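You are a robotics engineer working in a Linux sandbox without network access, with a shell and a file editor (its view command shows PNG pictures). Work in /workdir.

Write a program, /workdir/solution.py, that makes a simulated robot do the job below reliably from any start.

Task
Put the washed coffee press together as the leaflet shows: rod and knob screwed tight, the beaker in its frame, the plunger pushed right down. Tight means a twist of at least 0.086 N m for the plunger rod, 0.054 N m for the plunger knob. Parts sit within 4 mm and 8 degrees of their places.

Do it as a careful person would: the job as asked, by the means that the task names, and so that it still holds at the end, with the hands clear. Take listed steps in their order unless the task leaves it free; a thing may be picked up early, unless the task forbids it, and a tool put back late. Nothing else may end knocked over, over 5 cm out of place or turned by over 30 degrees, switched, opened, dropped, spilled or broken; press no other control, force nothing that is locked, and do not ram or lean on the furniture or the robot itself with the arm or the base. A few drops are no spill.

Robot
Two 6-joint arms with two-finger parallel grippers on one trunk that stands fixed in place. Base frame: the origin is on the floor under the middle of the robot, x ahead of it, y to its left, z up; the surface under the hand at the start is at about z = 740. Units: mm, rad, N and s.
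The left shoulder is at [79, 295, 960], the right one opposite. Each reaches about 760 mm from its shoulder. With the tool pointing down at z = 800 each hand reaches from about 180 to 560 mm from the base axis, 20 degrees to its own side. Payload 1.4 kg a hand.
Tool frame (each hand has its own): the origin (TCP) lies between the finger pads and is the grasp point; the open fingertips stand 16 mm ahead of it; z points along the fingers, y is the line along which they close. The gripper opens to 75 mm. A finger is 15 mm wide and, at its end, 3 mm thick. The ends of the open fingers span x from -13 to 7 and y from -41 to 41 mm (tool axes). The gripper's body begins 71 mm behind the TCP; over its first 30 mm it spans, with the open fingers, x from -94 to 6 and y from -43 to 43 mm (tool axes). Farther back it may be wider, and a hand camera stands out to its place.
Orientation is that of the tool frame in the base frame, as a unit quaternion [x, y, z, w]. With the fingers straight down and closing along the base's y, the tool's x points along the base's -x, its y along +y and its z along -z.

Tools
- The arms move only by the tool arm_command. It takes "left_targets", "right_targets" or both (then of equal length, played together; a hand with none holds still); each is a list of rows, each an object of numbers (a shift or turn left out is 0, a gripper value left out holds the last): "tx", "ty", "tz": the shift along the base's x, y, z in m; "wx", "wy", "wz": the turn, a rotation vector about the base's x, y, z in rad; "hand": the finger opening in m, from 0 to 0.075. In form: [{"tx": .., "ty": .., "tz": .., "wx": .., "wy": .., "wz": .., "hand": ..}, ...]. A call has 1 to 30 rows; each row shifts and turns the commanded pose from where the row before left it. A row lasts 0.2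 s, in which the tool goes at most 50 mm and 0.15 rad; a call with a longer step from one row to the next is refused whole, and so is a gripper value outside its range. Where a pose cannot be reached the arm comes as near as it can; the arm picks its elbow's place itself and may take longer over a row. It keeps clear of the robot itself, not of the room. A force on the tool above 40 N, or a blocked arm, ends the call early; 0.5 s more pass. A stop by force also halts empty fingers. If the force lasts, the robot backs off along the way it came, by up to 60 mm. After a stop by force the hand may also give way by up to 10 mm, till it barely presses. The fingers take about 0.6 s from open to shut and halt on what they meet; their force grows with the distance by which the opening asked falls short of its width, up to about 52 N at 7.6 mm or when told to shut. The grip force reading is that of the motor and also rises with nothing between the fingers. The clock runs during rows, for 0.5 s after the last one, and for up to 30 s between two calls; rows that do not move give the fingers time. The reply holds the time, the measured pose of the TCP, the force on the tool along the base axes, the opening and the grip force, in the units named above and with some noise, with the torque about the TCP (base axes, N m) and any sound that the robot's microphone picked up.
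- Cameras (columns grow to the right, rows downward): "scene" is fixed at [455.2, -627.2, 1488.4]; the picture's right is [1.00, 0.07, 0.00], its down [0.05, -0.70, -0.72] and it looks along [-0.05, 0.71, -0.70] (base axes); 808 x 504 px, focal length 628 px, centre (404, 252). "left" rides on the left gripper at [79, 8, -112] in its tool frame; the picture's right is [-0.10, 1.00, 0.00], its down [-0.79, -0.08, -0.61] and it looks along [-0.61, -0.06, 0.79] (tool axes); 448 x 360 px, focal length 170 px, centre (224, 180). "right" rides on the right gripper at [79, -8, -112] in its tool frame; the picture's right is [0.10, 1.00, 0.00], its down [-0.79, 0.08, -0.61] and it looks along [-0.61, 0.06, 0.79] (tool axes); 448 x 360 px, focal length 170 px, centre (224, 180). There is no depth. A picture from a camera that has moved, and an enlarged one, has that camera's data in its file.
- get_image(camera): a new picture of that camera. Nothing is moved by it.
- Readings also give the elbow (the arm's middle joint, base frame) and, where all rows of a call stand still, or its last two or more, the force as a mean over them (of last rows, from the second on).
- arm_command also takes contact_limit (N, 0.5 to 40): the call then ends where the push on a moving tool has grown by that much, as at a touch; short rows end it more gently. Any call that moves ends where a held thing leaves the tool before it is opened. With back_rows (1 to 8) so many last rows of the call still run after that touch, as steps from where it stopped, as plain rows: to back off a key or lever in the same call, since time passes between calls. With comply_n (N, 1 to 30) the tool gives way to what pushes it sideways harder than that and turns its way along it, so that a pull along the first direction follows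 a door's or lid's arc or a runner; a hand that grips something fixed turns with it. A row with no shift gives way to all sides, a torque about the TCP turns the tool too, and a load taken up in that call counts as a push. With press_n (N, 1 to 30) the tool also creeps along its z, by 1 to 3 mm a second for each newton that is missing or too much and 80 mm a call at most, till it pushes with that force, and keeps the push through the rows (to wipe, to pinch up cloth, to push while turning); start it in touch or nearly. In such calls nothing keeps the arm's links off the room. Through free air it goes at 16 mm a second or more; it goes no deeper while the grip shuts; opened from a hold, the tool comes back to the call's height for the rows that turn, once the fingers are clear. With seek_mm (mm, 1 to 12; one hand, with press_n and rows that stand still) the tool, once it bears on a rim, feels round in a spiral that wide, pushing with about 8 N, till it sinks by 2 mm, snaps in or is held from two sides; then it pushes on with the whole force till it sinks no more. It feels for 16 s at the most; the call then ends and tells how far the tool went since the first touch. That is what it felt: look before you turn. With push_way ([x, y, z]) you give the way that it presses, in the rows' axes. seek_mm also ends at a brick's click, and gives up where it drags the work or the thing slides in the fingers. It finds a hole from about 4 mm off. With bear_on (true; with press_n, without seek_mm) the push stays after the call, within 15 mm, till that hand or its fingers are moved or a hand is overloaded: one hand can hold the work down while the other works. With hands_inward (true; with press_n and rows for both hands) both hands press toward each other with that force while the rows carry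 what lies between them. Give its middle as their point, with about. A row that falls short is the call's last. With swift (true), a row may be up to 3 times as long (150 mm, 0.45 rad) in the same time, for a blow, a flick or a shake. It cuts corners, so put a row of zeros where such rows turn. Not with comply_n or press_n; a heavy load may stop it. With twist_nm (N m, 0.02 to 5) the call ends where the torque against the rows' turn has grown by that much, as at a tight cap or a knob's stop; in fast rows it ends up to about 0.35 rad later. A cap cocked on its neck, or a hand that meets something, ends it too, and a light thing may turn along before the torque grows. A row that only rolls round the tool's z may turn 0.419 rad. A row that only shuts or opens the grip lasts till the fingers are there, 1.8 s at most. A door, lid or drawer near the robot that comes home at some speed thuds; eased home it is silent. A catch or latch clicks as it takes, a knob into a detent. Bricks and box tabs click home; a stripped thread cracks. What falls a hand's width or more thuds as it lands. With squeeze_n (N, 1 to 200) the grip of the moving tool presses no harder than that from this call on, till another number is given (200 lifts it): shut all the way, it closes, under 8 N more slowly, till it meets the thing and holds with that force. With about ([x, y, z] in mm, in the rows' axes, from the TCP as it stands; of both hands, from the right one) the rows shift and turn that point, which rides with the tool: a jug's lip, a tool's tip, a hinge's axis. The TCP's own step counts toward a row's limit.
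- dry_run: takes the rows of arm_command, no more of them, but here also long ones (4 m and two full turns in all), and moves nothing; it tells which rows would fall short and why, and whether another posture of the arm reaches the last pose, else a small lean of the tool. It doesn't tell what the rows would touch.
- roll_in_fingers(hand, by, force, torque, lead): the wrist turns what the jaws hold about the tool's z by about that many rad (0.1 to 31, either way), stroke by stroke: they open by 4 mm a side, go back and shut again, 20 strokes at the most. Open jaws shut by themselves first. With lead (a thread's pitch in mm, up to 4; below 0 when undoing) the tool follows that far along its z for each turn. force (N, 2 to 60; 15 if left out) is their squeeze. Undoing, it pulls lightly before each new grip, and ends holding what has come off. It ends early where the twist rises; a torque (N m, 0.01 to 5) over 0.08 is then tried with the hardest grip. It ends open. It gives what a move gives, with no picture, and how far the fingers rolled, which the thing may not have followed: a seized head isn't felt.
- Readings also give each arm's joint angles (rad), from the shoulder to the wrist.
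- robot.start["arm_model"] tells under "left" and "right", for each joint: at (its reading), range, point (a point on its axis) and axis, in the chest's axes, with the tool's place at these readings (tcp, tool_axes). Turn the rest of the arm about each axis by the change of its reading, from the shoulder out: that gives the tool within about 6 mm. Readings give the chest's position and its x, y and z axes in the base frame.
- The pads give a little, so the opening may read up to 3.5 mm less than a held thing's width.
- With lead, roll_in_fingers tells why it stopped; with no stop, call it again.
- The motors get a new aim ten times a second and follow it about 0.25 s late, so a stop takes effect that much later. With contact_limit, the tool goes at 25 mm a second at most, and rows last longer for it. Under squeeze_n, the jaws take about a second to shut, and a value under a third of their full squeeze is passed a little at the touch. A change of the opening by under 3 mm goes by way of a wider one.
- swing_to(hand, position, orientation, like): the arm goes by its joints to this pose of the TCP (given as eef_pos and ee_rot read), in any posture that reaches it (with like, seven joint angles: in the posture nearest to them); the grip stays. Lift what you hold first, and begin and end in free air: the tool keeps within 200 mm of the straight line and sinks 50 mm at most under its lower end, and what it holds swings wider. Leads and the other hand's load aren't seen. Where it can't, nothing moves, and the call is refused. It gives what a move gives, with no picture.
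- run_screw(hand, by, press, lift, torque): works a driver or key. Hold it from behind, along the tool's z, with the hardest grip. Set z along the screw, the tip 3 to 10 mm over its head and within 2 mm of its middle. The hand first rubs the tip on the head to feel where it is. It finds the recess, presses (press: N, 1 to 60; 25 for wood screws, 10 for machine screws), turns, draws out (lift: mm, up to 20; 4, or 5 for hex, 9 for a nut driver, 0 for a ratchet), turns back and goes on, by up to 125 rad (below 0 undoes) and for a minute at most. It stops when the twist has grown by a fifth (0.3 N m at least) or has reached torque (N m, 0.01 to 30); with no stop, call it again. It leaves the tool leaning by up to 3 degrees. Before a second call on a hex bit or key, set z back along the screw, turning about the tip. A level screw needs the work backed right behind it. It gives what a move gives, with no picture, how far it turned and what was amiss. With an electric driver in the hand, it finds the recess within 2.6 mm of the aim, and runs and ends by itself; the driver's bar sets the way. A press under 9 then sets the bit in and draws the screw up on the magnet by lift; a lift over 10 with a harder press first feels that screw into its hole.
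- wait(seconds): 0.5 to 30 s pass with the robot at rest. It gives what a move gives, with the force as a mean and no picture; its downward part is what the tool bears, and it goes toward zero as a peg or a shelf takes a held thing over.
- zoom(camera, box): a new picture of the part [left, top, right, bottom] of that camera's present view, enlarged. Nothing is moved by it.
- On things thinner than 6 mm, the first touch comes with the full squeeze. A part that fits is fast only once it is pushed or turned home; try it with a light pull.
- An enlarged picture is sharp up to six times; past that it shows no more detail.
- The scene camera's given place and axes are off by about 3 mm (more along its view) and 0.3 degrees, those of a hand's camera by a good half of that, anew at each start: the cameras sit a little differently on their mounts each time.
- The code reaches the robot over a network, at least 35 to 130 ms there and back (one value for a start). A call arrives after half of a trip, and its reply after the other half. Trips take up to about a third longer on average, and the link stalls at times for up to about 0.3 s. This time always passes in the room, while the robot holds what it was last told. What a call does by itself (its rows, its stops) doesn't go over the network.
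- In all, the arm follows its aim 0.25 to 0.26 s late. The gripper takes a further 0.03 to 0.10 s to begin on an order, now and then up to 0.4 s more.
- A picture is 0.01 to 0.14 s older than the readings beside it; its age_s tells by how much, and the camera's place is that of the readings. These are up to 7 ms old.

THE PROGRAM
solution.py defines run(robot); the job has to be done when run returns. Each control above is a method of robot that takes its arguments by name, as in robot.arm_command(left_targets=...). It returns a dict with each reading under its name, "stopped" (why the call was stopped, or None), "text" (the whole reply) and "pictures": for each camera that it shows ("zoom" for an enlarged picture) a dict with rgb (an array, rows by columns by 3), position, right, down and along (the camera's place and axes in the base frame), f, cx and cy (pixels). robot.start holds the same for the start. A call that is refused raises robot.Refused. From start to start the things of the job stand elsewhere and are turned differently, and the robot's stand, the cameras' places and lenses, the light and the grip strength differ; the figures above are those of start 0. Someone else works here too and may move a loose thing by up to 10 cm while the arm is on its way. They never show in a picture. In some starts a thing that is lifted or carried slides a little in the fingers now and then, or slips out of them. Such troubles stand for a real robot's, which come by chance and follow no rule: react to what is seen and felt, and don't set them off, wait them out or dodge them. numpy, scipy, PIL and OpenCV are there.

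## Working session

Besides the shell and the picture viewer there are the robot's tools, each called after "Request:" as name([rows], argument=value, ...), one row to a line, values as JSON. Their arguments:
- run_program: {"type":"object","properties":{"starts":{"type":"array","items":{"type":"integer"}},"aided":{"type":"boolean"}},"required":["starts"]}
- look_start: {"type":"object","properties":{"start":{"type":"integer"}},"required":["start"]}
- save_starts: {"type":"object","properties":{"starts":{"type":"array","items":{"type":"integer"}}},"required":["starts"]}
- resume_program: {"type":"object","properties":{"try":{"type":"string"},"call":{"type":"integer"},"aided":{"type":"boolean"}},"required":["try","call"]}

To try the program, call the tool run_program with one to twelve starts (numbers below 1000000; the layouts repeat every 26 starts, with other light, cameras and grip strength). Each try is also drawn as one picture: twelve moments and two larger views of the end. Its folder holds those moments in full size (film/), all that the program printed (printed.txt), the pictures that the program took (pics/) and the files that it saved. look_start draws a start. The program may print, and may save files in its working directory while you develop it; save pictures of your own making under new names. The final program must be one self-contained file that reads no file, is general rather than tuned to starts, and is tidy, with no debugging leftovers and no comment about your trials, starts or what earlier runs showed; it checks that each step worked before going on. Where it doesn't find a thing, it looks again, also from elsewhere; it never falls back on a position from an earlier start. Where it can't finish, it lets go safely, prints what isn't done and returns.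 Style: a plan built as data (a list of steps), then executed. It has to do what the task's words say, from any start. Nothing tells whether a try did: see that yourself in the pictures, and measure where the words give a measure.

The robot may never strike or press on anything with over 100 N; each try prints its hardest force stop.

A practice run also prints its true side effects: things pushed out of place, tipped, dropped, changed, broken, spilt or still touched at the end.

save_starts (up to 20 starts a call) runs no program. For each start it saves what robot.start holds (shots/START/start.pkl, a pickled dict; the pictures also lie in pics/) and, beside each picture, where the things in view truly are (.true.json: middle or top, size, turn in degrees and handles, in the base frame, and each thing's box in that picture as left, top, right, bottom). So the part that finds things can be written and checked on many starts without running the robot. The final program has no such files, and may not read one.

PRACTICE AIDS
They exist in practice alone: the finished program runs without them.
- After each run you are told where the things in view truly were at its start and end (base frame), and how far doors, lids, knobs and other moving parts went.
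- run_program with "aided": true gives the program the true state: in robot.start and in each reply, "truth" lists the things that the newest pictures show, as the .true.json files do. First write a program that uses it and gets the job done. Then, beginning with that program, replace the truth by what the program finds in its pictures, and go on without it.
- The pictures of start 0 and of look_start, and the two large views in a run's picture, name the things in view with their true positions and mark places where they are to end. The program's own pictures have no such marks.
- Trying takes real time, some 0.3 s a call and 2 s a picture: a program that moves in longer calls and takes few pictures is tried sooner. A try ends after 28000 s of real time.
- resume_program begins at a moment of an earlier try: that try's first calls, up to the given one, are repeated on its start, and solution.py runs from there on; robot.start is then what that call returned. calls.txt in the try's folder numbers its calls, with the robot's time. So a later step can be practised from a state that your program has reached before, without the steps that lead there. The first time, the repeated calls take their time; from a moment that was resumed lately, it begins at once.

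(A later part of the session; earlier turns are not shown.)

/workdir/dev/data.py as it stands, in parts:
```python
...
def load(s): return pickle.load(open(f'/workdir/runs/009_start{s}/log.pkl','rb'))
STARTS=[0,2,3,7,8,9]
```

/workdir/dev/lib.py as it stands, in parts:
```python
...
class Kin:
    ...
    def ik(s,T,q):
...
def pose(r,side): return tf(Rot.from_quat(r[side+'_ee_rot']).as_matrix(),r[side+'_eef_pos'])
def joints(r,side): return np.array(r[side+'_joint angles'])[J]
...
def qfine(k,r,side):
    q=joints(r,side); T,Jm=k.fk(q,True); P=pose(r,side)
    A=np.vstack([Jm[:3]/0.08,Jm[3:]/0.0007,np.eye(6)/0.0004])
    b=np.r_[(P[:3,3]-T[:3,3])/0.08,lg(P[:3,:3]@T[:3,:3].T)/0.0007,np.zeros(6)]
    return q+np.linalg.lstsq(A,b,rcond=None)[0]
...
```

```bash
cd /workdir; ls; ls dev tmp runs shots; cat dev/lib.py
```

```text
dev
pics
runs
shots
solution.py
start0
tmp
dev:
__pycache__
ba1.py
ba2.py
data.py
lib.py
look1.py
obs1.py
pnp1.py
vis.py

runs:
002_start0
003_start4
004_start3
005_start4
006_start12
007_start12
008_start7
009_start0
009_start2
009_start3
009_start7
009_start8
009_start9
010_start4

shots:
0
1
10
11
12
2
3
4
5
6
7
8
9

tmp:
a.png
b.png
o1.txt
o2.txt
obs1.pkl
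sheet.py
import numpy as np, pickle
from scipy.spatial.transform import Rotation as Rot
np.set_printoptions(precision=3, suppress=True, linewidth=170)
J=[0,1,3,4,5,6]
def rv(v): return Rot.from_rotvec(v).as_matrix()
def lg(R): return Rot.from_matrix(R).as_rotvec()
def tf(R,p):
    T=np.eye(4); T[:3,:3]=R; T[:3,3]=p; return T
class Kin:
    def __init__(s,start,side):
        m=start['arm_model'][side]
        s.at=np.array(m['at'])[J]; s.rng=np.array(m['range'])[J]
        s.pt=np.array(m['point'])[J]+[0,0,960.]
        ax=np.array(m['axis'])[J]; s.ax=ax/np.linalg.norm(ax,axis=1)[:,None]
        s.T0=tf(Rot.from_matrix(np.array(m['tool_axes']).T).as_matrix(),np.array(m['tcp'])+[0,0,960.])
    def fk(s,q,jac=False):
        T=np.eye(4); A=[];P=[]
        for i in range(6):
            A.append(T[:3,:3]@s.ax[i]); P.append(T[:3,:3]@s.pt[i]+T[:3,3])
            R=rv(s.ax[i]*(q[i]-s.at[i])); T=T@tf(R,s.pt[i]-R@s.pt[i])
        T=T@s.T0
        if not jac: return T
        A=np.array(A);P=np.array(P)
        return T,np.vstack([np.cross(A,T[:3,3]-P).T,A.T])
    def ik(s,T,q):
        q=np.array(q,float)
        for _ in range(60):
            C,Jm=s.fk(q,True)
            e=np.r_[T[:3,3]-C[:3,3],200*lg(T[:3,:3]@C[:3,:3].T)]
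            if np.linalg.norm(e)<1e-3: break
            Jm=Jm*np.array([1,1,1,200,200,200.])[:,None]
            d=np.linalg.solve(Jm.T@Jm+4*np.eye(6),Jm.T@e)
            q=np.clip(q+d*min(1,0.4/np.abs(d).max()),s.rng[:,0],s.rng[:,1])
        return q,np.linalg.norm(e)
def pose(r,side): return tf(Rot.from_quat(r[side+'_ee_rot']).as_matrix(),r[side+'_eef_pos'])
def joints(r,side): return np.array(r[side+'_joint angles'])[J]
def row(A,B,**k):
    d=(B[:3,3]-A[:3,3])/1000; w=lg(B[:3,:3]@A[:3,:3].T)
    return dict(tx=d[0],ty=d[1],tz=d[2],wx=w[0],wy=w[1],wz=w[2],**k)
def between(A,B,mm=30,rad=0.12):
    w=lg(B[:3,:3]@A[:3,:3].T); d=B[:3,3]-A[:3,3]
    n=max(1,int(np.ceil(max(np.linalg.norm(d)/mm,np.linalg.norm(w)/rad))))
    return [tf(rv(w*k/n)@A[:3,:3],A[:3,3]+d*k/n) for k in range(1,n+1)]
DOWN=np.diag([-1.,1,-1])
def tool(p,yaw=0,tilt=0):
    return tf(rv([0,0,yaw])@rv([0,-tilt,0])@DOWN,p)
class Arm:
    def __init__(s,robot,side,log):
        s.robot=robot; s.side=side; s.k=Kin(robot.start,side); s.r=robot.start; s.cmd=pose(s.r,side); s.log=log
    def play(s,poses,tag='',hand=None,**kw):
        for i in range(0,len(poses),30):
            rows=[]
            for P in poses[i:i+30]:
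                rows.append({k:float(v) for k,v in row(s.cmd,P).items()}); s.cmd=P
                if hand is not None: rows[-1]['hand']=hand/1000
            s.r=s.robot.arm_command(**{s.side+'_targets':rows},**kw)
            s.log.append(dict(tag=tag,side=s.side,cmd=s.cmd,r=s.r))
            if s.r['stopped']: print('STOPPED',tag,s.r['stopped']); break
        return s.r
    def go(s,T,tag='',mm=30,**kw): return s.play(between(s.cmd,T,mm),tag,**kw)
    @property
    def T(s): return pose(s.r,s.side)
    @property
    def q(s): return joints(s.r,s.side)
def things(r): return {t['name']:t for t in (r['truth']['things'] if isinstance(r['truth'],dict) else r['truth']) }
def proj(c,P):
    d=np.asarray(P,float)-c['position']
    z=d@np.array(c['along'])
    return np.stack([c['cx']+c['f']*(d@np.array(c['right']))/z,c['cy']+c['f']*(d@np.array(c['down']))/z],-1)
def circ(c,r,n=90):
    a=np.linspace(0,2*np.pi,n); return np.c_[c[0]+r*np.cos(a),c[1]+r*np.sin(a),np.full(n,float(c[2]))]
def draw(img,c,P,col=(0,255,0),s=1):
    import cv2
    if ((np.asarray(P)-c['position'])@np.array(c['along'])).min()<10: return
    cv2.polylines(img,[np.round(((proj(c,P)+.5)*s-.5)*16).astype(np.int32)],False,col,1,cv2.LINE_AA,4)
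def grid(ims,cols,out):
    import cv2
    h=max(i.shape[0] for i in ims); w=max(i.shape[1] for i in ims); rows=(len(ims)+cols-1)//cols
    S=np.zeros((rows*h,cols*w,3),np.uint8)
    for k,i in enumerate(ims):
        if i.ndim==2: i=np.dstack([i]*3)
        S[(k//cols)*h:(k//cols)*h+i.shape[0],(k%cols)*w:(k%cols)*w+i.shape[1]]=i
    cv2.imwrite(out,S[...,::-1])
def qfine(k,r,side):
    q=joints(r,side); T,Jm=k.fk(q,True); P=pose(r,side)
    A=np.vstack([Jm[:3]/0.08,Jm[3:]/0.0007,np.eye(6)/0.0004])
    b=np.r_[(P[:3,3]-T[:3,3])/0.08,lg(P[:3,:3]@T[:3,:3].T)/0.0007,np.zeros(6)]
    return q+np.linalg.lstsq(A,b,rcond=None)[0]
def scatter(xs,ys,xr,yr,title='',W=300,H=220,cols=None):
    import cv2
    im=np.full((H,W,3),255,np.uint8)
    fx=lambda x:int((x-xr[0])/(xr[1]-xr[0])*W); fy=lambda y:int(H-(y-yr[0])/(yr[1]-yr[0])*H)
    cv2.line(im,(fx(0),0),(fx(0),H),(200,200,200)); cv2.line(im,(0,fy(0)),(W,fy(0)),(200,200,200)); cv2.rectangle(im,(0,0),(W-1,H-1),(0,0,0))
    for i,(x,y) in enumerate(zip(xs,ys)): cv2.circle(im,(fx(x),fy(y)),2,(200,0,0) if cols is None else cols[i],-1)
    cv2.putText(im,f'{title} x{xr} y{yr}',(3,12),0,0.35,(0,0,0)); return im
```

```bash
cd /workdir; cat dev/vis.py; cat dev/data.py; cat solution.py
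```

```text
import cv2, numpy as np
from scipy.spatial.transform import Rotation
TABLE=740.0
UP=np.array([0,0,1.0])
def turn(v): return cv2.Rodrigues(np.asarray(v,float))[0]
def rotvec(R): return Rotation.from_matrix(R).as_rotvec()
def frame(p,R=np.eye(3)):
    T=np.eye(4); T[:3,:3]=R; T[:3,3]=p; return T
def apply(T,P): return np.asarray(P,float)@T[:3,:3].T+T[:3,3]
def unit(v): return v/np.linalg.norm(v,axis=-1,keepdims=True)
inv=np.linalg.inv
def cam_pose(pic):
    return frame(pic['position'],Rotation.from_matrix(np.array([pic['right'],pic['down'],pic['along']]).T).as_matrix())
def warmth(rgb):
    s=cv2.GaussianBlur(rgb.astype(np.float32),(0,0),0.8)+8
    return np.log(s[...,0]/s[...,2])
def wood_tone(rgb):
    w=warmth(rgb); m=(w>0.3)&(w<0.9)
    tone=np.percentile(w[m],70); m&=abs(w-tone)<0.06
    return tone,np.median(rgb.mean(2)[m])

SHAPES={
 'cross':dict(rings=[(29,2),(29,0),(24.7,2),(24.7,0),(2.8,18)],walls=[(4,4,16.5)],solids=[(24.7,29,0,2),(0,4,0,17)],size=29,
    marks=[(2,25.5,28.3,'grey',.25,.75),(2,34,40,'wood',.5,.95),(2,13,20,'wood',.25,.6),(4,0,6,'grey',.3,.8)]),
 'mesh':dict(rings=[(30,1.2),(4.25,1.2)],walls=[],solids=[(4.25,30,0,1.2)],size=30,
    marks=[(1,14,22,'grey',.75,.95),(1,22,27,'grey',.6,.95),(1,35,41,'wood',.5,.95),(1,6,20,'lit',.55,.85),(1,0,2.5,'wood',-.3,.3)]),
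 'spring':dict(rings=[(9,4),(4.25,4)],walls=[],solids=[(4.25,27,0,2.5),(4.25,9,0,4)],size=29.5,holes=(8,18,4.3,2.5),
    marks=[(3,7,11,'grey',.5,.9),(3,24,27,'grey',.4,.8),(3,16,20,'wood',.05,.25),(3,35,41,'wood',.5,.95)]),
 'lid':dict(rings=[(35.5,13),(9,37),(3.5,38)],walls=[(9,26,36)],solids=[(3.5,9,20,37),(0,35.5,12.5,13),(0,28,13,18),(0,18,18,23)],size=35.5,
    marks=[(17,15,30,'grey',.45,.8),(13,41,47,'wood',.45,.9),(33,0,7,'dark',.4,.85),(17,18,30,'lit',.5,.9)]),
 'knob':dict(rings=[],walls=[],solids=[],ball=(13.3,12),size=13.3,
    marks=[(12,0,10,'dark',.5,.9),(12,0,10,'grey',.3,.7),(12,20,27,'wood',.6,.95),(12,20,27,'lit',.6,.95)]),
 'frame':dict(rings=[(36.5,80),(36,64),(36,5)],walls=[],solids=[(35,36,64,80)],size=36.5,
    marks=[(6,0,30,'grey',.2,.6),(80,36.5,36.5,'rim',.1,.6),(5,36,36,'rim',.05,.5)]),
 'beaker':dict(rings=[(33,118),(31.5,118)],walls=[(33,5,112)],solids=[],size=33,
    marks=[(118,32.3,32.3,'rim',.1,.7)]),
}
class View:
    def __init__(s,pic,pose,tone):
        s.pose=pose; s.f=pic['f']; s.c=np.array([pic['cx'],pic['cy']])-0.5; s.rgb=pic['rgb']
        wood,light=tone
        rgb=cv2.GaussianBlur(s.rgb.astype(np.float32),(0,0),0.6)
        lum=rgb.mean(2)/light
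        s.grey=np.clip((wood-0.08-warmth(s.rgb))/0.3,0,1).astype(np.float32)
        s.dark=np.clip((0.62-lum)/0.2,0,1).astype(np.float32)
        s.colour=np.dstack([lum,2.0*(rgb[...,0]-np.exp(wood-0.5)*rgb[...,2])/light]).astype(np.float32)
        s.rough=np.dstack([0.3*np.minimum(lum,1.2),np.clip((wood-warmth(s.rgb))/0.5,0,1)]).astype(np.float32)
        s.seen=np.ones(lum.shape,np.float32)
    @property
    def eye(s): return s.pose[:3,3]
    def project(s,P):
        d=(np.asarray(P,float)-s.eye)@s.pose[:3,:3]
        return s.c+s.f*d[...,:2]/np.maximum(d[...,2:],1)
    def sample(s,img,u):
        u=u.astype(np.float32)
        return cv2.remap(img,u[...,0],u[...,1],cv2.INTER_LINEAR,borderMode=cv2.BORDER_CONSTANT)
    def plane(s,xs,ys,z):
        return s.project(np.stack(np.broadcast_arrays(xs[None,:],ys[:,None],z),-1))
    def score(s,name,base,xs,ys):
        step=xs[1]-xs[0]; out=1.0; marks=SHAPES[name]['marks']
        for z,r0,r1,kind,lo,hi in marks:
            u=s.plane(xs,ys,base+z); seen=s.sample(s.seen,u)
            n=int(r1/step)+2; gx,gy=np.meshgrid(*[np.arange(-n,n+1)*step]*2); r=np.hypot(gx,gy)
            k=np.clip(1+np.minimum(r-r0,r1-r)/step,0,1); k=(k/k.sum()).astype(np.float32)
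            conv=lambda a,k=k: cv2.filter2D(a,-1,k.astype(np.float32),borderType=cv2.BORDER_CONSTANT)
            if kind=='rim':
                c=s.sample(s.colour,u); dx=cv2.Sobel(c,-1,1,0)/8; dy=cv2.Sobel(c,-1,0,1)/8
                b=lambda a: cv2.GaussianBlur(a.sum(2),(0,0),0.8)
                norm=cv2.erode(seen,np.ones((5,5)))/(b(dx*dx+dy*dy)+0.035**2); a=2*np.arctan2(gy,gx)
                v=conv(b(dx*dx-dy*dy)*norm,k*np.cos(a))+conv(b(2*dx*dy)*norm,k*np.sin(a))
            else:
                m=s.sample(s.grey if kind in('grey','wood') else s.dark,u)
                v=conv((1-m if kind in('wood','lit') else m)*seen)
            cover=conv(seen)
            v=(v/np.maximum(cover,0.75)-lo)/(hi-lo)
            out=out*np.clip(np.minimum(v,0.9+0.1*v),0,None)
        return out**(1/len(marks))
    def candidates(s,name,base,lo,hi,count=3,step=1.5):
        pad=50
        xs=np.arange(lo[0]-pad,hi[0]+pad,step); ys=np.arange(lo[1]-pad,hi[1]+pad,step)
        sc=s.score(name,base,xs,ys); n=int(pad/step)
        sc=cv2.GaussianBlur(sc.astype(np.float32),(0,0),0.7)[n:-n,n:-n]; xs=xs[n:-n]; ys=ys[n:-n]; out=[]
        for _ in range(count):
            i,j=np.unravel_index(sc.argmax(),sc.shape)
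            if sc[i,j]<0.3: break
            out.append((float(sc[i,j]),np.array([xs[j],ys[i],base])))
            sc[np.hypot(xs[None]-xs[j],ys[:,None]-ys[i])<25]=0
        return out
    def outline(s,shape,T):
        eye=apply(inv(T),s.eye); P=[];D=[]
        def ring(c,r,u=np.eye(3)[0],v=np.eye(3)[1]):
            a=np.linspace(0,2*np.pi,int(14+2.4*r),endpoint=False)[:,None]
            P.append(c+r*(np.cos(a)*u+np.sin(a)*v)); D.append(np.cos(a)*v-np.sin(a)*u)
        for r,z in shape['rings']: ring(UP*z,r)
        for r,z0,z1 in shape['walls']:
            for side in(1,-1):
                a=np.arctan2(eye[1],eye[0])+side*np.arccos(min(1,r/np.hypot(*eye[:2])))
                z=np.linspace(z0,z1,int(3+(z1-z0)/3))[:,None]
                P.append([r*np.cos(a),r*np.sin(a),0]+z*UP); D.append(0*z+UP)
        if 'ball' in shape:
            r,z=shape['ball']; w=eye-UP*z; k=r/np.linalg.norm(w); u=unit(np.cross(w,[0.01,0,1]))
            for _ in range(2): ring(UP*z+w*k*k,r*np.sqrt(1-k*k),u,np.cross(unit(w),u))
        if 'holes' in shape:
            n,R,r,z=shape['holes']; a=np.linspace(0,2*np.pi,96,endpoint=False)
            c=s.sample(s.colour,s.project(apply(T,np.c_[R*np.cos(a),R*np.sin(a),0*a+z]))[None])[0]
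            h=np.exp(1j*n*a)@c; phase=np.angle(h[1]) /n
            for a in phase+np.arange(n)*2*np.pi/n: ring(np.array([R*np.cos(a),R*np.sin(a),z]),r)
        P=np.vstack(P); D=np.vstack(D)
        ray=P[:,None]+unit(eye-P)[:,None]*np.geomspace(0.5,90,40)[:,None]
        rr=np.hypot(ray[...,0],ray[...,1]); zz=ray[...,2]; free=np.ones(len(P),bool)
        for r0,r1,z0,z1 in shape['solids']:
            free&=~((rr>r0+.1*(r0>0))&(rr<r1-.1)&(zz>z0+.05)&(zz<z1-.05)).any(1)
        return apply(T,P[free]),D[free]@T[:3,:3].T
    def edges(s,P,D,sigma,img):
        u=s.project(P); t=unit(s.project(P+0.1*D)-u); n=t[:,::-1]*[1,-1]
        h=max(0.5,sigma/4); off=np.arange(-12,13)*h
        line=u[:,None]+off[:,None]*n[:,None]
        prof=sum(s.sample(img,line+k*t[:,None]) for k in(-1.2,0,1.2))/3
        g=np.linalg.norm(prof[:,2:]-prof[:,:-2],axis=2)
        usual=max(0.04,0.4*np.percentile(g.max(1),70))
        a,b,c=g[:,:-2],g[:,1:-1],g[:,2:]
        d=off[2:-2]+h*0.5*(a-c)/np.minimum(a-2*b+c,-1e-9)
        w=((b>a)&(b>=c))*b*b/(b*b+usual**2)*np.exp(-0.5*np.minimum(abs(d)/sigma,9)**2)
        k=w.argmax(1); i=np.arange(len(P)); seen=s.sample(s.seen,line[:,2:-2]).min(1)>0.99
        return n,np.where(w[i,k]>0,d[i,k],0),w[i,k]*seen,seen
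    def fit(s,shape,T,spread,lean=0.0,reach=(1.4,1.0,0.7,0.5,0.35,0.25,0.2,0.2)):
        T0=T; T=T.copy()
        prior=np.diag(1/np.square([*spread,lean+1e-5,lean+1e-5,1e-5]))
        for k,mm in enumerate(reach):
            if k%3==0: P,D=s.outline(shape,T); Pl=apply(inv(T),P); Dl=D@T[:3,:3]
            P=apply(T,Pl); D=Dl@T[:3,:3].T
            d=(P-s.eye)@s.pose[:3,:3]; scale=s.f/max(np.median(d[:,2]),1)
            sigma=max(0.7,mm*scale)
            n,e,w,seen=s.edges(P,D,sigma,s.rough if mm>1.5 else s.colour)
            G=(np.c_[n,-(n*d[:,:2]).sum(1)/d[:,2]]*s.f/d[:,2:])@s.pose[:3,:3].T
            Jm=np.c_[G,np.cross(P-T[:3,3],G)]
            H=Jm.T@(Jm*w[:,None])/sigma**2
            away=np.r_[T[:3,3]-T0[:3,3],rotvec(T[:3,:3]@T0[:3,:3].T)]
            x=np.linalg.solve(H+prior,Jm.T@(w*e)/sigma**2-prior@away)
            T=frame(T[:3,3]+x[:3],turn(x[3:])@T[:3,:3])
        return dict(T=T,quality=w.sum()/max(seen.sum(),0.5*len(w)),cover=seen.mean(),info=H[:3,:3],P=P,w=w)
    def refine(s,shape,p,deep=0.05):
        best=None
        for k in(0,-deep,deep):
            mid=p+UP*max([z for r,z in shape['rings'][:1]]+[shape.get('ball',(0,0))[1]])
            f=s.fit(shape,frame(p+(mid-s.eye)*k),(20,20,20),0.03,(4,3,3,2,2,1.6,1.0,0.7,0.5,0.35,0.25,0.2,0.2))
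            if best is None or f['quality']>best['quality']: best=f
        return best
def show(v,f,im=None,S=1):
    if im is None: im=cv2.resize(v.rgb,None,fx=S,fy=S,interpolation=cv2.INTER_CUBIC)
    for u,w in zip(v.project(f['P']),f['w']):
        cv2.circle(im,tuple(np.round(((u+.5)*S-.5)*4).astype(int)),3,(0,255,0) if w>0.4 else (255,0,0),-1,cv2.LINE_AA,2)
    return im
NAMES={'cross':'cross plate','mesh':'mesh disc','spring':'spring plate','lid':'press lid','knob':'plunger knob','frame':'press frame','beaker':'glass beaker','rod':'plunger rod'}
def true_base(th,n):
    t=th[NAMES[n]]; p=np.array([*t['centre'][:2],t['foot_top_z'][0]])
    if n=='frame':
        a=np.radians(t['yaw']); p[:2]-=22*np.array([np.cos(a),np.sin(a)])
    return p
import pickle, glob, numpy as np, cv2, sys
sys.path.insert(0,'/workdir/dev')
from lib import *
def load(s): return pickle.load(open(f'/workdir/runs/009_start{s}/log.pkl','rb'))
STARTS=[0,2,3,7,8,9]
import sys; sys.path.insert(0,'/workdir/dev')
from lib import *
def run(robot):
    log=[]; shots=[]
    th=things(robot.start)
    a=Arm(robot,'right',log); b=Arm(robot,'left',log)
    b.go(tool([250,330,1000]))
    c=np.array(th['cross plate']['centre'])
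    for tilt,z in [(0,830),(0.5,830)]:
        a.go(tool([c[0],c[1],930],0.7,tilt)); a.go(tool([c[0],c[1],z],0.7,tilt))
        q0,_=a.k.ik(a.cmd,a.q)
        def shot(tag):
            T=a.T; C=np.array([79,-8,-112.]); d=T[:3,:3].T@(c-T[:3,3])-C
            u=np.array([d@[0.1,1,0],d@[-.79,.08,-.61]])/(d@[-.61,.06,.79])*170+[224,180]
            r=robot.zoom(camera='right',box=[u[0]-55,max(0,u[1]-44),u[0]+55,max(0,u[1]-44)+88])
            shots.append(dict(tag=tag,pic=r['pictures']['zoom'],r=a.r,cmd=a.cmd))
        for j in range(6):
            e=np.eye(6)[j]
            for sg in (1,-1):
                a.play([a.k.fk(q0-sg*0.05*e),a.k.fk(q0-sg*0.07*e),a.k.fk(q0-sg*0.07*e),a.k.fk(q0-sg*0.03*e)]+[a.k.fk(q0+sg*0.012*e)]*4); shot((j,sg,'loaded'))
                q=q0.copy(); q[j]=a.q[j]-sg*0.006
                a.play([a.k.fk(q)]*2); shot((j,sg,'relaxed'))
    pickle.dump((robot.start,log,shots),open('log.pkl','wb'))
```

View /workdir/start0/pics/000_scene.png

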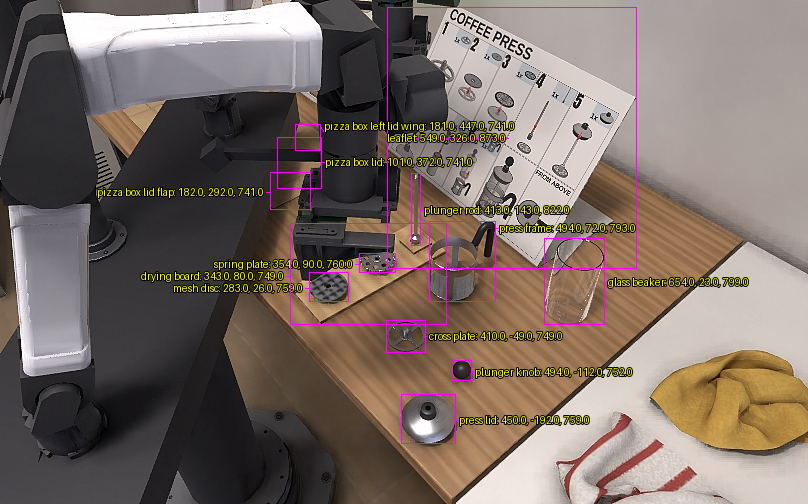

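```bash
cd /workdir; cat dev/ba2.py; cat dev/obs1.py; python3 - <<'E'
import json,glob,numpy as np
for s in range(13):
    th={}
    for f in glob.glob(f'shots/{s}/**/*.true.json',recursive=True):
        d=json.load(open(f)); d=d['things'] if isinstance(d,dict) else d
        for t in d: th[t['name']]=t
    o=[]
    for n in ['cross plate','mesh disc','spring plate','plunger rod','press lid','plunger knob','glass beaker','press frame']:
        t=th.get(n)
        o.append(f"{n.split()[0 if n[0] in 'cms' else 1][:4]} ({t['centre'][0]:.0f},{t['centre'][1]:.0f})"+(f" y{t['yaw']:.0f}" if 'frame' in n else '') if t else n+' ?')
    print(s,' '.join(o))
E
```

```text
from data import *
from vis import *
from scipy.optimize import least_squares
out=pickle.load(open('/workdir/tmp/obs1.pkl','rb'))
MID={'cross':2,'mesh':1.2,'spring':2.5,'lid':13,'knob':12}
src=open('ba1.py').read(); exec(src[src.index('def grav'):src.index('mode=')])
mode=sys.argv[1]; dep={n:[] for n in MID}
for s in STARTS:
    st,log,shots=load(s)
    for side in ['left','right']:
        k=Kin(st,side)
        O=[o for o in out[s] if o['side']==side and o['qual']>0.5]
        tags=sorted({o['tag'] for o in O}); Q={o['tag']:o['q'] for o in O}; G={t:grav(k,Q[t]) for t in tags}
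        Ms=[inv(k.fk(o['q']))@o['C'] for o in O]; M=frame(np.mean([m[:3,3] for m in Ms],0),Rotation.from_matrix([m[:3,:3] for m in Ms]).mean().as_matrix())
        names=list(MID); Qm=np.mean(list(Q.values()),0)
        def res(x,pr=False):
            off=x[:6]; mount=frame(x[6:9],turn(x[9:12])); comp=np.r_[0,x[12:15],x[14],0]; fs,k1=x[15:17]; gain=x[17:23]; dp=x[23:38].reshape(5,3); slop=x[38:].reshape(-1,6)
            Cs={t:k.fk(Q[t]+off+comp*G[t]+gain*(Q[t]-Qm)+slop[i])@mount@M for i,t in enumerate(tags)}; r=[]
            for o in O:
                Ct=Cs[o['tag']]; m=UP*MID[o['name']]
                pc=o['pc']+o['C'][:3,:3].T@m; r2=(pc[0]**2+pc[1]**2)/pc[2]**2
                pc=pc*[1,1,1+fs+k1*r2]
                d=apply(inv(Ct),o['p']+dp[names.index(o['name'])]+m)-pc; a=unit(pc); dd=d@a
                r+=[*((d-dd*a)/0.3),dd/(0.04*np.linalg.norm(pc))]
            r=np.array(r)
            if pr: return r.reshape(-1,4)
            return np.r_[r,off/0.05,x[6:9]/2,x[9:12]/.004,x[12:15]/(.02 if 'c' in mode else 1e-5),x[15]/(.03 if 'f' in mode else 1e-5),x[16]/(.03 if 'k' in mode else 1e-5),gain/(.03 if 'g' in mode else 1e-5),dp.ravel()/0.3,slop.ravel()/(.004 if 's' in mode else 1e-5)]
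        f=least_squares(res,np.zeros(38+6*len(tags)),loss='soft_l1',x_scale='jac',max_nfev=40); r=res(f.x,True); x=f.x
        for o,rr in zip(O,r): dep[o['name']].append(rr[3]*4)
        print(s,side[0],len(O),'lat %.2f'%(0.3*np.median(np.linalg.norm(r[:,:3],axis=1))),'cost %3.0f'%f.cost,'off',(x[:6]*1000).round(),'mt',x[6:9].round(1),(x[9:12]*1000).round(),'c',(x[12:15]*1000).round(1),'f,k',(x[15:17]*1000).round(),*(['g',(x[17:23]*1000).round()] if 'g' in mode else []))
print({n:np.percentile(v,[16,50,84]).round(1) for n,v in dep.items()})
from data import *
from vis import *
import time
out={}
for s in STARTS:
    st,log,shots=load(s); th=things(st); obs=[]
    t0=time.time()
    for side in ['left','right']:
        tone=wood_tone(np.vstack([x['pic']['rgb'] for x in shots if x['side']==side][:4]))
        k=Kin(st,side)
        for x in shots:
            if x['side']!=side: continue
            C=cam_pose(x['pic']); v=View(x['pic'],C,tone)
            for n in ['cross','mesh','spring','lid','knob']:
                p=true_base(th,n)
                u=v.project(p)
                if not(-30<u[0]<480 and -30<u[1]<390): continue
                c=v.candidates(n,p[2],p[:2]-60,p[:2]+60,1)
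                if not c or c[0][0]<0.6: continue
                f=v.refine(SHAPES[n],c[0][1],0.06)
                if f['cover']<0.9: continue
                obs.append(dict(side=side,tag=x['tag'],name=n,sc=c[0][0],qual=f['quality'],C=C,pc=apply(inv(C),f['T'][:3,3]),info=C[:3,:3].T@f['info']@C[:3,:3],q=qfine(k,x['r'],side),p=p))
    out[s]=obs
    print(s,time.time()-t0,{n:(len([o for o in obs if o['name']==n]),np.round(np.percentile([o['sc'] for o in obs if o['name']==n],[10,50]),2).tolist(),np.round(np.percentile([o['qual'] for o in obs if o['name']==n],[10,50]),2).tolist()) for n in ['cross','mesh','spring','lid','knob']})
pickle.dump(out,open('/workdir/tmp/obs1.pkl','wb'))
0 cros (410,-49) mesh (283,26) spri (354,90) rod (413,143) lid (450,-192) knob (494,-112) beak (654,23) fram (494,72) y39
1 cros (303,5) mesh (422,92) spri (516,103) rod (596,113) lid (408,-59) knob (331,-159) beak (475,-203) fram (516,-47) y87
2 cros (309,-169) mesh (347,-23) spri (439,0) rod (517,19) lid (329,-351) knob (384,-118) beak (460,-315) fram (508,-183) y178
3 cros (355,7) mesh (407,212) spri (502,212) rod (582,213) lid (285,-102) knob (435,-187) beak (564,-132) fram (478,22) y-114
4 cros (367,-20) mesh (320,136) spri (415,135) rod (495,135) lid (350,-143) knob (397,-231) beak (491,-142) fram (513,12) y31
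5 cros (378,-125) mesh (351,108) spri (445,96) rod (525,85) lid (550,-265) knob (282,-234) beak (425,-286) fram (501,-120) y-109
6 cros (387,-87) mesh (342,64) spri (436,74) rod (516,81) lid (346,-229) knob (344,-322) beak (492,-310) fram (485,-119) y-88
7 cros (533,59) mesh (411,187) spri (501,217) rod (576,242) lid (339,-18) knob (328,-106) beak (486,-180) fram (526,-37) y-173
8 cros (437,20) mesh (445,174) spri (536,202) rod (612,227) lid (593,29) knob (494,-57) beak (479,-200) fram (600,-95) y172
9 cros (497,-71) mesh (356,34) spri (450,49) rod (529,61) lid (381,-90) knob (408,-371) beak (309,-273) fram (462,-249) y116
10 cros (556,246) mesh (425,117) spri (520,110) rod (599,104) lid (425,-80) knob (383,-177) beak (538,-144) fram (556,-23) y-19
11 cros (402,51) mesh (321,215) spri (411,188) rod (488,164) lid (364,-47) knob (419,-154) beak (521,-210) fram (525,-49) y145
12 cros (445,-4) mesh (401,264) spri (495,255) rod (575,248) lid (372,103) knob (331,-139) beak (612,-94) fram (521,106) y-169
```

```bash
cd /workdir/dev; sed -n '/def grav/,/mode=/p' ba1.py; cat > fr1.py <<'E'
from data import *
src=open('ba1.py').read(); exec(src[src.index('def grav'):src.index('mode=')])
st,log,shots=load(0)
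for side in ['left']:
    m=st['arm_model'][side]
    for k in m: print(k,np.array(m[k]).tolist())
for s in STARTS:
    st,log,shots=load(s)
    for side in ['left','right']:
        k=Kin(st,side); prev=joints(st,side); rows=[]
        for e in log:
            if e['side']!=side: continue
            q=qfine(k,e['r'],side); qc,err=k.ik(e['cmd'],q)
            if err<0.1: rows.append((q-prev,qc-q,q))
            prev=q
        o=[]
        for j in range(6):
            up=[r[1][j]*1e3 for r in rows if r[0][j]>0.03]; dn=[r[1][j]*1e3 for r in rows if r[0][j]<-0.03]
            f=lambda v:f'{np.mean(v):3.0f}~{np.std(v):.0f}' if len(v) else '  -  '
            o.append(f(up)+' '+f(dn))
        print(s,side[0],len(rows),' | '.join(o))
E
python3 fr1.py
```

```text
def grav(k,q):
    T=np.eye(4); A=[];P=[];Ts=[]
    for i in range(6):
        A.append(T[:3,:3]@k.ax[i]); P.append(T[:3,:3]@k.pt[i]+T[:3,3])
        R=rv(k.ax[i]*(q[i]-k.at[i])); T=T@tf(R,k.pt[i]-R@k.pt[i])
    tcp=(T@k.T0)
    masses=[(1,(P[1]+P[2])/2,1.4),(2,(P[2]+P[3])/2,1.0),(3,(P[3]+P[4])/2,0.45),(4,P[5],0.4),(5,apply(tcp,[-38,0,-100]),0.7)]
    return np.array([sum(m*9.81*np.cross(c-P[j],-UP)@A[j]/1000 for l,c,m in masses if l>=j) for j in range(6)])
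mode=sys.argv[1]
at [0.25237, 0.19199, 0.0, 1.5399, 1.40255, 1.57935, 0.24208]
range [[-2.58309, 3.01942], [-1.53589, 2.05949], [0.0, 0.0], [0.03491, 3.05433], [-1.53589, 1.53589], [0.03491, 3.10669], [-2.05949, 2.05949]]
point [[60.0, 300.0, -40.9], [79.4, 295.0, 0.0], [79.4, 295.0, 0.0], [128.2, 282.4, 259.1], [371.6, 219.6, 279.1], [410.4, 209.7, 205.3], [372.5, 219.8, 169.8]]
axis [[0.0, 0.0, -1.0], [0.2496, 0.9683, 0.0], [0.0, 0.0, 0.0], [0.2496, 0.9683, 0.0], [0.2496, 0.9683, 0.0], [0.9683, -0.2496, 0.0072], [-0.0091, -0.0065, 0.9999]]
slides [False, False, False, False, False, False, False]
tcp [329.7, 221.1, 38.4]
tool_axes [[-0.9999, 0.0102, -0.009], [0.0102, 0.9999, 0.0066], [0.0091, 0.0065, -0.9999]]
0 l 17  52~41  48~43 |  63~58  25~48 | -44~63 -90~82 |  43~12  37~43 |  -5~27  -1~12 | -23~26 -77~38
0 r 17  51~39  45~40 |  60~54  22~43 | -44~55 -95~85 |  42~16  37~38 |  -4~26  -2~13 | -22~25 -72~38
2 l 17  53~40  38~42 |  60~56  27~43 | -43~60 -89~89 |  38~17  23~43 |  -7~26  -2~10 | -21~24 -79~34
2 r 17  56~39  36~42 |  58~54  27~42 | -46~51 -85~75 |  39~20  37~34 |  -3~31  -0~12 | -24~31 -76~41
3 l 17  54~42  37~44 |  57~61  25~49 | -44~61 -83~85 |  35~20  27~45 |  -4~27  -6~13 | -22~26 -77~40
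3 r 17  54~41  45~43 |  57~55  20~49 | -38~62 -86~75 |  41~17  39~38 |  -3~31  -3~12 | -15~32 -91~33
7 l 17  53~41  38~45 |  56~53  24~45 | -44~58 -79~75 |  35~19  35~35 |  -6~23  -1~12 | -24~26 -78~36
7 r 17  53~39  39~42 |  56~58  15~49 | -34~62 -84~80 |  39~19  38~37 |  -1~28  -4~9 | -11~29 -86~36
8 l 17  49~38  29~38 |  55~48  14~44 | -33~55 -78~65 |  38~13  23~32 |  -1~29  -9~11 |  -9~25 -84~28
8 r 17  52~40  40~41 |  50~54  23~42 | -42~51 -73~72 |  41~11  29~33 |  -2~30  -3~13 | -21~26 -70~34
9 l 17  49~36  39~39 |  55~54  22~42 | -46~54 -87~87 |  40~20  28~38 |   0~29  -3~10 | -18~26 -69~35
9 r 17  49~38  31~39 |  54~50  20~43 | -37~53 -86~76 |  39~16  22~32 |  -4~28  -5~11 | -23~24 -74~38
```

```bash
cd /workdir/dev; cat > fr2.py <<'E'
from data import *
st,log,shots=load(0); side='left'
k=Kin(st,side); prev=joints(st,side)
for e in log:
    if e['side']!=side: continue
    q=qfine(k,e['r'],side); qc,err=k.ik(e['cmd'],q)
    print(q.round(2),((qc-q)*1e3).round(),round(err,1),(e['cmd'][:3,3]-pose(e['r'],side)[:3,3]).round(),e['r']['text'][:0])
print(log[3]['r']['text'][:900])
E
python3 fr2.py
```

```text
[-0.97 -0.11  1.86  1.4   1.58 -0.05] [ -9.  14. -21.  -1. -12. -29.] 0.0 [2. 5. 2.] 
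[0.73 0.01 1.68 1.08 1.77 0.5 ] [  3.  17. -27. -14.  21. -20.] 0.0 [ 9. -4.  4.] 
[0.73 0.01 1.68 1.08 1.78 0.5 ] [  1.  18. -27. -12.  12. -14.] 0.0 [ 8. -5.  4.] 
[0.88 0.53 1.13 1.2  1.58 0.02] [  0.  29. -38.  42. -17. -34.] 0.0 [-2.  0. -2.] 
[0.88 0.53 1.11 1.22 1.58 0.  ] [  1.  27. -23.  21. -11. -16.] 0.0 [-1. -1. -5.] 
[0.35 0.52 1.2  1.33 1.62 0.62] [ -1.  11. -32.  26.   7.  25.] 0.0 [ 2. -0.  4.] 
[0.35 0.52 1.2  1.33 1.62 0.64] [  1.  11. -31.  23.   7.  13.] 0.0 [ 2. -0.  3.] 
[0.57 0.76 0.82 1.51 1.6  0.44] [  65.  246. -430.   23.  -28. -104.] 40.6 [ -5. -31.  -6.] 
[0.57 0.76 0.82 1.51 1.6  0.44] [  65.  134. -231.   23.  -28. -101.] 99.2 [ -5. -31.  -6.] 
[ 0.54  0.56  1.19  1.39  1.56 -0.77] [  79.   39.  -77.   31.    9. -107.] 0.0 [ -1. -30.   4.] 
[ 0.54  0.56  1.2   1.39  1.56 -0.8 ] [ 79.  40. -79.  35.   9. -77.] 0.0 [ -3. -30.   4.] 
[0.61 0.28 1.74 0.46 1.56 0.12] [  89.   57. -109.   26.   69.  -48.] 0.0 [  1. -36.  12.] 
[0.61 0.28 1.74 0.43 1.58 0.14] [  89.   56. -109.   52.   57.  -71.] 0.0 [ -5. -33.   9.] 
[0.14 0.2  1.7  1.22 1.61 0.86] [ 91.  45. -65.  45. -43. -33.] 0.0 [ -4. -34.   4.] 
[0.13 0.2  1.7  1.24 1.61 0.87] [ 92.  44. -63.  31. -40. -43.] 0.0 [ -2. -33.   4.] 
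[0.44 0.64 1.05 1.03 1.57 0.13] [  80.  144. -229.  104.    6. -117.] 0.0 [  3. -39.  -5.] 
[0.44 0.64 1.05 1.03 1.57 0.11] [  79.  144. -230.  105.    7.  -94.] 0.0 [  2. -40.  -5.] 
[0.52 0.32 1.38 1.41 1.6  0.65] [ 89.  72. -99.  61. -26. -41.] 0.0 [-12. -30.   2.] 
[-1.06 -0.02  1.76  1.39  1.59  0.02] [ 80. -73.  77.  12. -16. -99.] 0.0 [  1. -28.  -1.] 
clock: 8.4
left_eef_pos: [311.8, 94.6, 1016.3]
left_ee_rot: [0.093, 0.973, -0.023, 0.21]
left_wrist_force: [-3.7, 3.6, -3.8]
left_mean force: [-3.47, 3.6, -3.7]
left_moment: [0.0, 0.1, 0.04]
left_opening: 75.0
left_grasp_force: 0.1
left_joint angles: [0.728, 0.009, 0.0, 1.679, 1.08, 1.78, 0.499]
left_elbow: [76.1, 285.7, 1220.5]
right_eef_pos: [165.2, -465.8, 997.2]
right_ee_rot: [0.439, 0.898, -0.004, -0.009]
right_wrist_force: [-2.9, 4.4, -3.4]
right_mean force: [-2.51, 4.21, -3.35]
right_moment: [0.0, 0.09, -0.08]
right_opening: 75.1
right_grasp_force: 0.0
right_joint angles: [-0.979, -0.11, 0.0, 1.864, 1.4, 1.585, -0.07]
right_elbow: [55.1, -292.5, 1222.3]
left joints allow a turn about the tool's z of: [2.618, -1.571]
chest position: [-0.0, 0.0, 960.0]
chest axes: [[1.0, 0.0, 0.0], [0.0, 1.0, 0.0], [0.0, 0.0, 1.0]]
```

```bash
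cd /workdir/dev; cat > kin.py <<'E'
import cv2, numpy as np
from scipy.spatial.transform import Rotation
np.set_printoptions(precision=3, suppress=True, linewidth=170)
X,Y,Z=np.eye(3)
inv=np.linalg.inv; norm=np.linalg.norm
def turn(v): return cv2.Rodrigues(np.asarray(v,float))[0]
def rotvec(R): return Rotation.from_matrix(R).as_rotvec()
def frame(p,R=np.eye(3)):
    T=np.eye(4); T[:3,:3]=R; T[:3,3]=p; return T
def apply(T,P): return np.asarray(P,float)@T[:3,:3].T+T[:3,3]
def unit(v): return v/norm(v,axis=-1,keepdims=True)
LINKS=np.array([[20,0,0],[0,0,264],[-60,0,245],[0,0,74.1],[0,0,0],[43,0,166.6]],float)
AXES=np.array([-Z,Y,Y,Y,-X,-Z]); ZERO=np.array([0,0,0,0,np.pi/2,0])
def chain(base,q):
    R=np.eye(3); points=[base]; axes=[]
    for axis,link,angle in zip(AXES,LINKS,q-ZERO):
        axes.append(R@axis); R=R@turn(axis*angle); points.append(points[-1]+R@link)
    return frame(points[-1],R),np.array(points),np.array(axes)
def solve(base,T):
    w=apply(T,-LINKS[5])-base; swing=np.arctan2(w[1],w[0]); R=turn(-Z*swing)@T[:3,:3]
    pitch=np.arctan2(R[0,2],R[2,2])%(2*np.pi); side=np.arcsin(R[1,2]); roll=np.arctan2(-R[1,0],R[1,1])
    x=np.hypot(w[0],w[1])-LINKS[0,0]-LINKS[3,2]*np.sin(pitch); z=w[2]-LINKS[3,2]*np.cos(pitch)
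    a,b=norm(LINKS[1:3],axis=1); c=(x*x+z*z-a*a-b*b)/(2*a*b)
    if abs(c)>1: return None
    bend=np.arccos(c); q1=np.arctan2(x,z)-np.arctan2(b*np.sin(bend),a+b*c); q2=bend-np.arctan2(*LINKS[2,::2])
    return np.array([-swing,q1,q2,pitch-q1-q2,side+np.pi/2,roll])
def tool(p,yaw=0,tilt=0): return frame(p,turn(Z*yaw)@turn(Y*(np.pi-tilt)))
E
cat > k1.py <<'E'
from data import load,STARTS
import kin; from kin import *
from scipy.optimize import least_squares
D=[]
for s in STARTS:
    st,log,shots=load(s)
    for e in log:
        sd=e['side']; r=e['r']; D.append((np.array([60,300 if sd=='left' else -300,960.]),np.array(r[sd+'_joint angles'])[[0,1,3,4,5,6]],frame(r[sd+'_eef_pos'],Rotation.from_quat(r[sd+'_ee_rot']).as_matrix())))
L0=LINKS.copy()
def res(x):
    LINKS[:]=L0; LINKS[0,0]+=x[0]; LINKS[1,2]+=x[1]; LINKS[2,0]+=x[2]; LINKS[2,2]+=x[3]; LINKS[3,2]+=x[4]; LINKS[5]+=x[5:8]
    o=[]
    for b,q,T in D:
        F=chain(b+x[8:11],q)[0]; o+=[*(F-T)[:3,3],*(300*rotvec(F[:3,:3]@T[:3,:3].T))]
    return np.array(o)
r=res(np.zeros(11)).reshape(-1,6); print(r.mean(0),r.std(0))
print(np.std([solve(b,T)-q for b,q,T in D],0)*1e3,np.mean([solve(b,T)-q for b,q,T in D],0)*1e3)
f=least_squares(res,np.zeros(11)); print(f.x,f.fun.reshape(-1,6).std(0))
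E
python3 k1.py
```

```text
[   0.798 -163.59    -0.189   -3.937    0.04   -41.519] [  0.353 252.96    0.39   14.691   0.408 290.354]
[812.791   1.529   3.153   2.384  91.747 681.26 ] [-369.382   -4.033    5.009   -1.055  -37.532 -230.788]
[-263.671   24.189 -106.396  -31.046  184.976   -4.62    13.785 -255.43   225.378   58.985 -198.325] [ 36.789 214.51    4.811  14.691   0.408 290.354]
```

```bash
cd /workdir/dev; python3 - <<'E'
from data import load
import numpy as np
st,log,shots=load(0)
m=st['arm_model']['right']
for k in m: print(k,np.array(m[k]).tolist())
E
```

```text
at [0.54856, 0.27786, 0.0, 1.43204, 1.42611, 1.57603, 0.5325]
range [[-2.58309, 3.01942], [-1.53589, 2.05949], [0.0, 0.0], [0.03491, 3.05433], [-1.53589, 1.53589], [0.03491, 3.10669], [-2.05949, 2.05949]]
point [[60.0, -300.0, -40.9], [77.1, -289.5, 0.0], [77.1, -289.5, 0.0], [138.8, -251.8, 253.9], [353.0, -120.9, 279.3], [387.0, -100.1, 205.5], [353.6, -120.8, 170.0]]
axis [[0.0, 0.0, 1.0], [-0.5215, 0.8533, 0.0], [0.0, 0.0, 0.0], [-0.5215, 0.8533, 0.0], [-0.5215, 0.8533, 0.0], [-0.8533, -0.5215, -0.0055], [0.0074, -0.0016, -1.0]]
slides [False, False, False, False, False, False, False]
tcp [310.6, -121.7, 38.7]
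tool_axes [[-0.9998, -0.016, -0.0074], [-0.016, 0.9999, -0.0017], [0.0074, -0.0016, -1.0]]
```

```bash
cd /workdir/dev; python3 - <<'E'
s=open('kin.py').read()
s=s.replace("AXES=np.array([-Z,Y,Y,Y,-X,-Z]); ZERO=np.array([0,0,0,0,np.pi/2,0])","AXES=np.array([Z,Y,Y,Y,X,Z])\nSIGN={'left':np.array([-1,1,1,1,-1,-1]),'right':np.ones(6)}\ndef joints(r,side): return SIGN[side]*(np.delete(r[side+'_joint angles'],2)-[0,0,0,0,np.pi/2,0])")
s=s.replace("q-ZERO","q").replace("np.array([-swing,q1,q2,pitch-q1-q2,side+np.pi/2,roll])","np.array([swing,q1,q2,pitch-q1-q2,-side,-roll])")
open('kin.py','w').write(s)
s=open('k1.py').read()
s=s.replace("np.array(r[sd+'_joint angles'])[[0,1,3,4,5,6]]","joints(r,sd)")
open('k1.py','w').write(s)
E
python3 k1.py
```

```text
[ 0.798  0.006 -0.189 -0.015  0.031  0.01 ] [0.353 0.614 0.39  0.325 0.389 0.353]
[1.53  1.529 3.153 2.384 1.153 1.622] [ 0.048 -4.033  5.009 -1.055 -0.005  0.122]
[ 0.042 -0.053  0.178  0.075 -0.433  1.037  0.083  0.095 -0.028 -0.072  0.314] [0.232 0.241 0.301 0.325 0.389 0.353]
```

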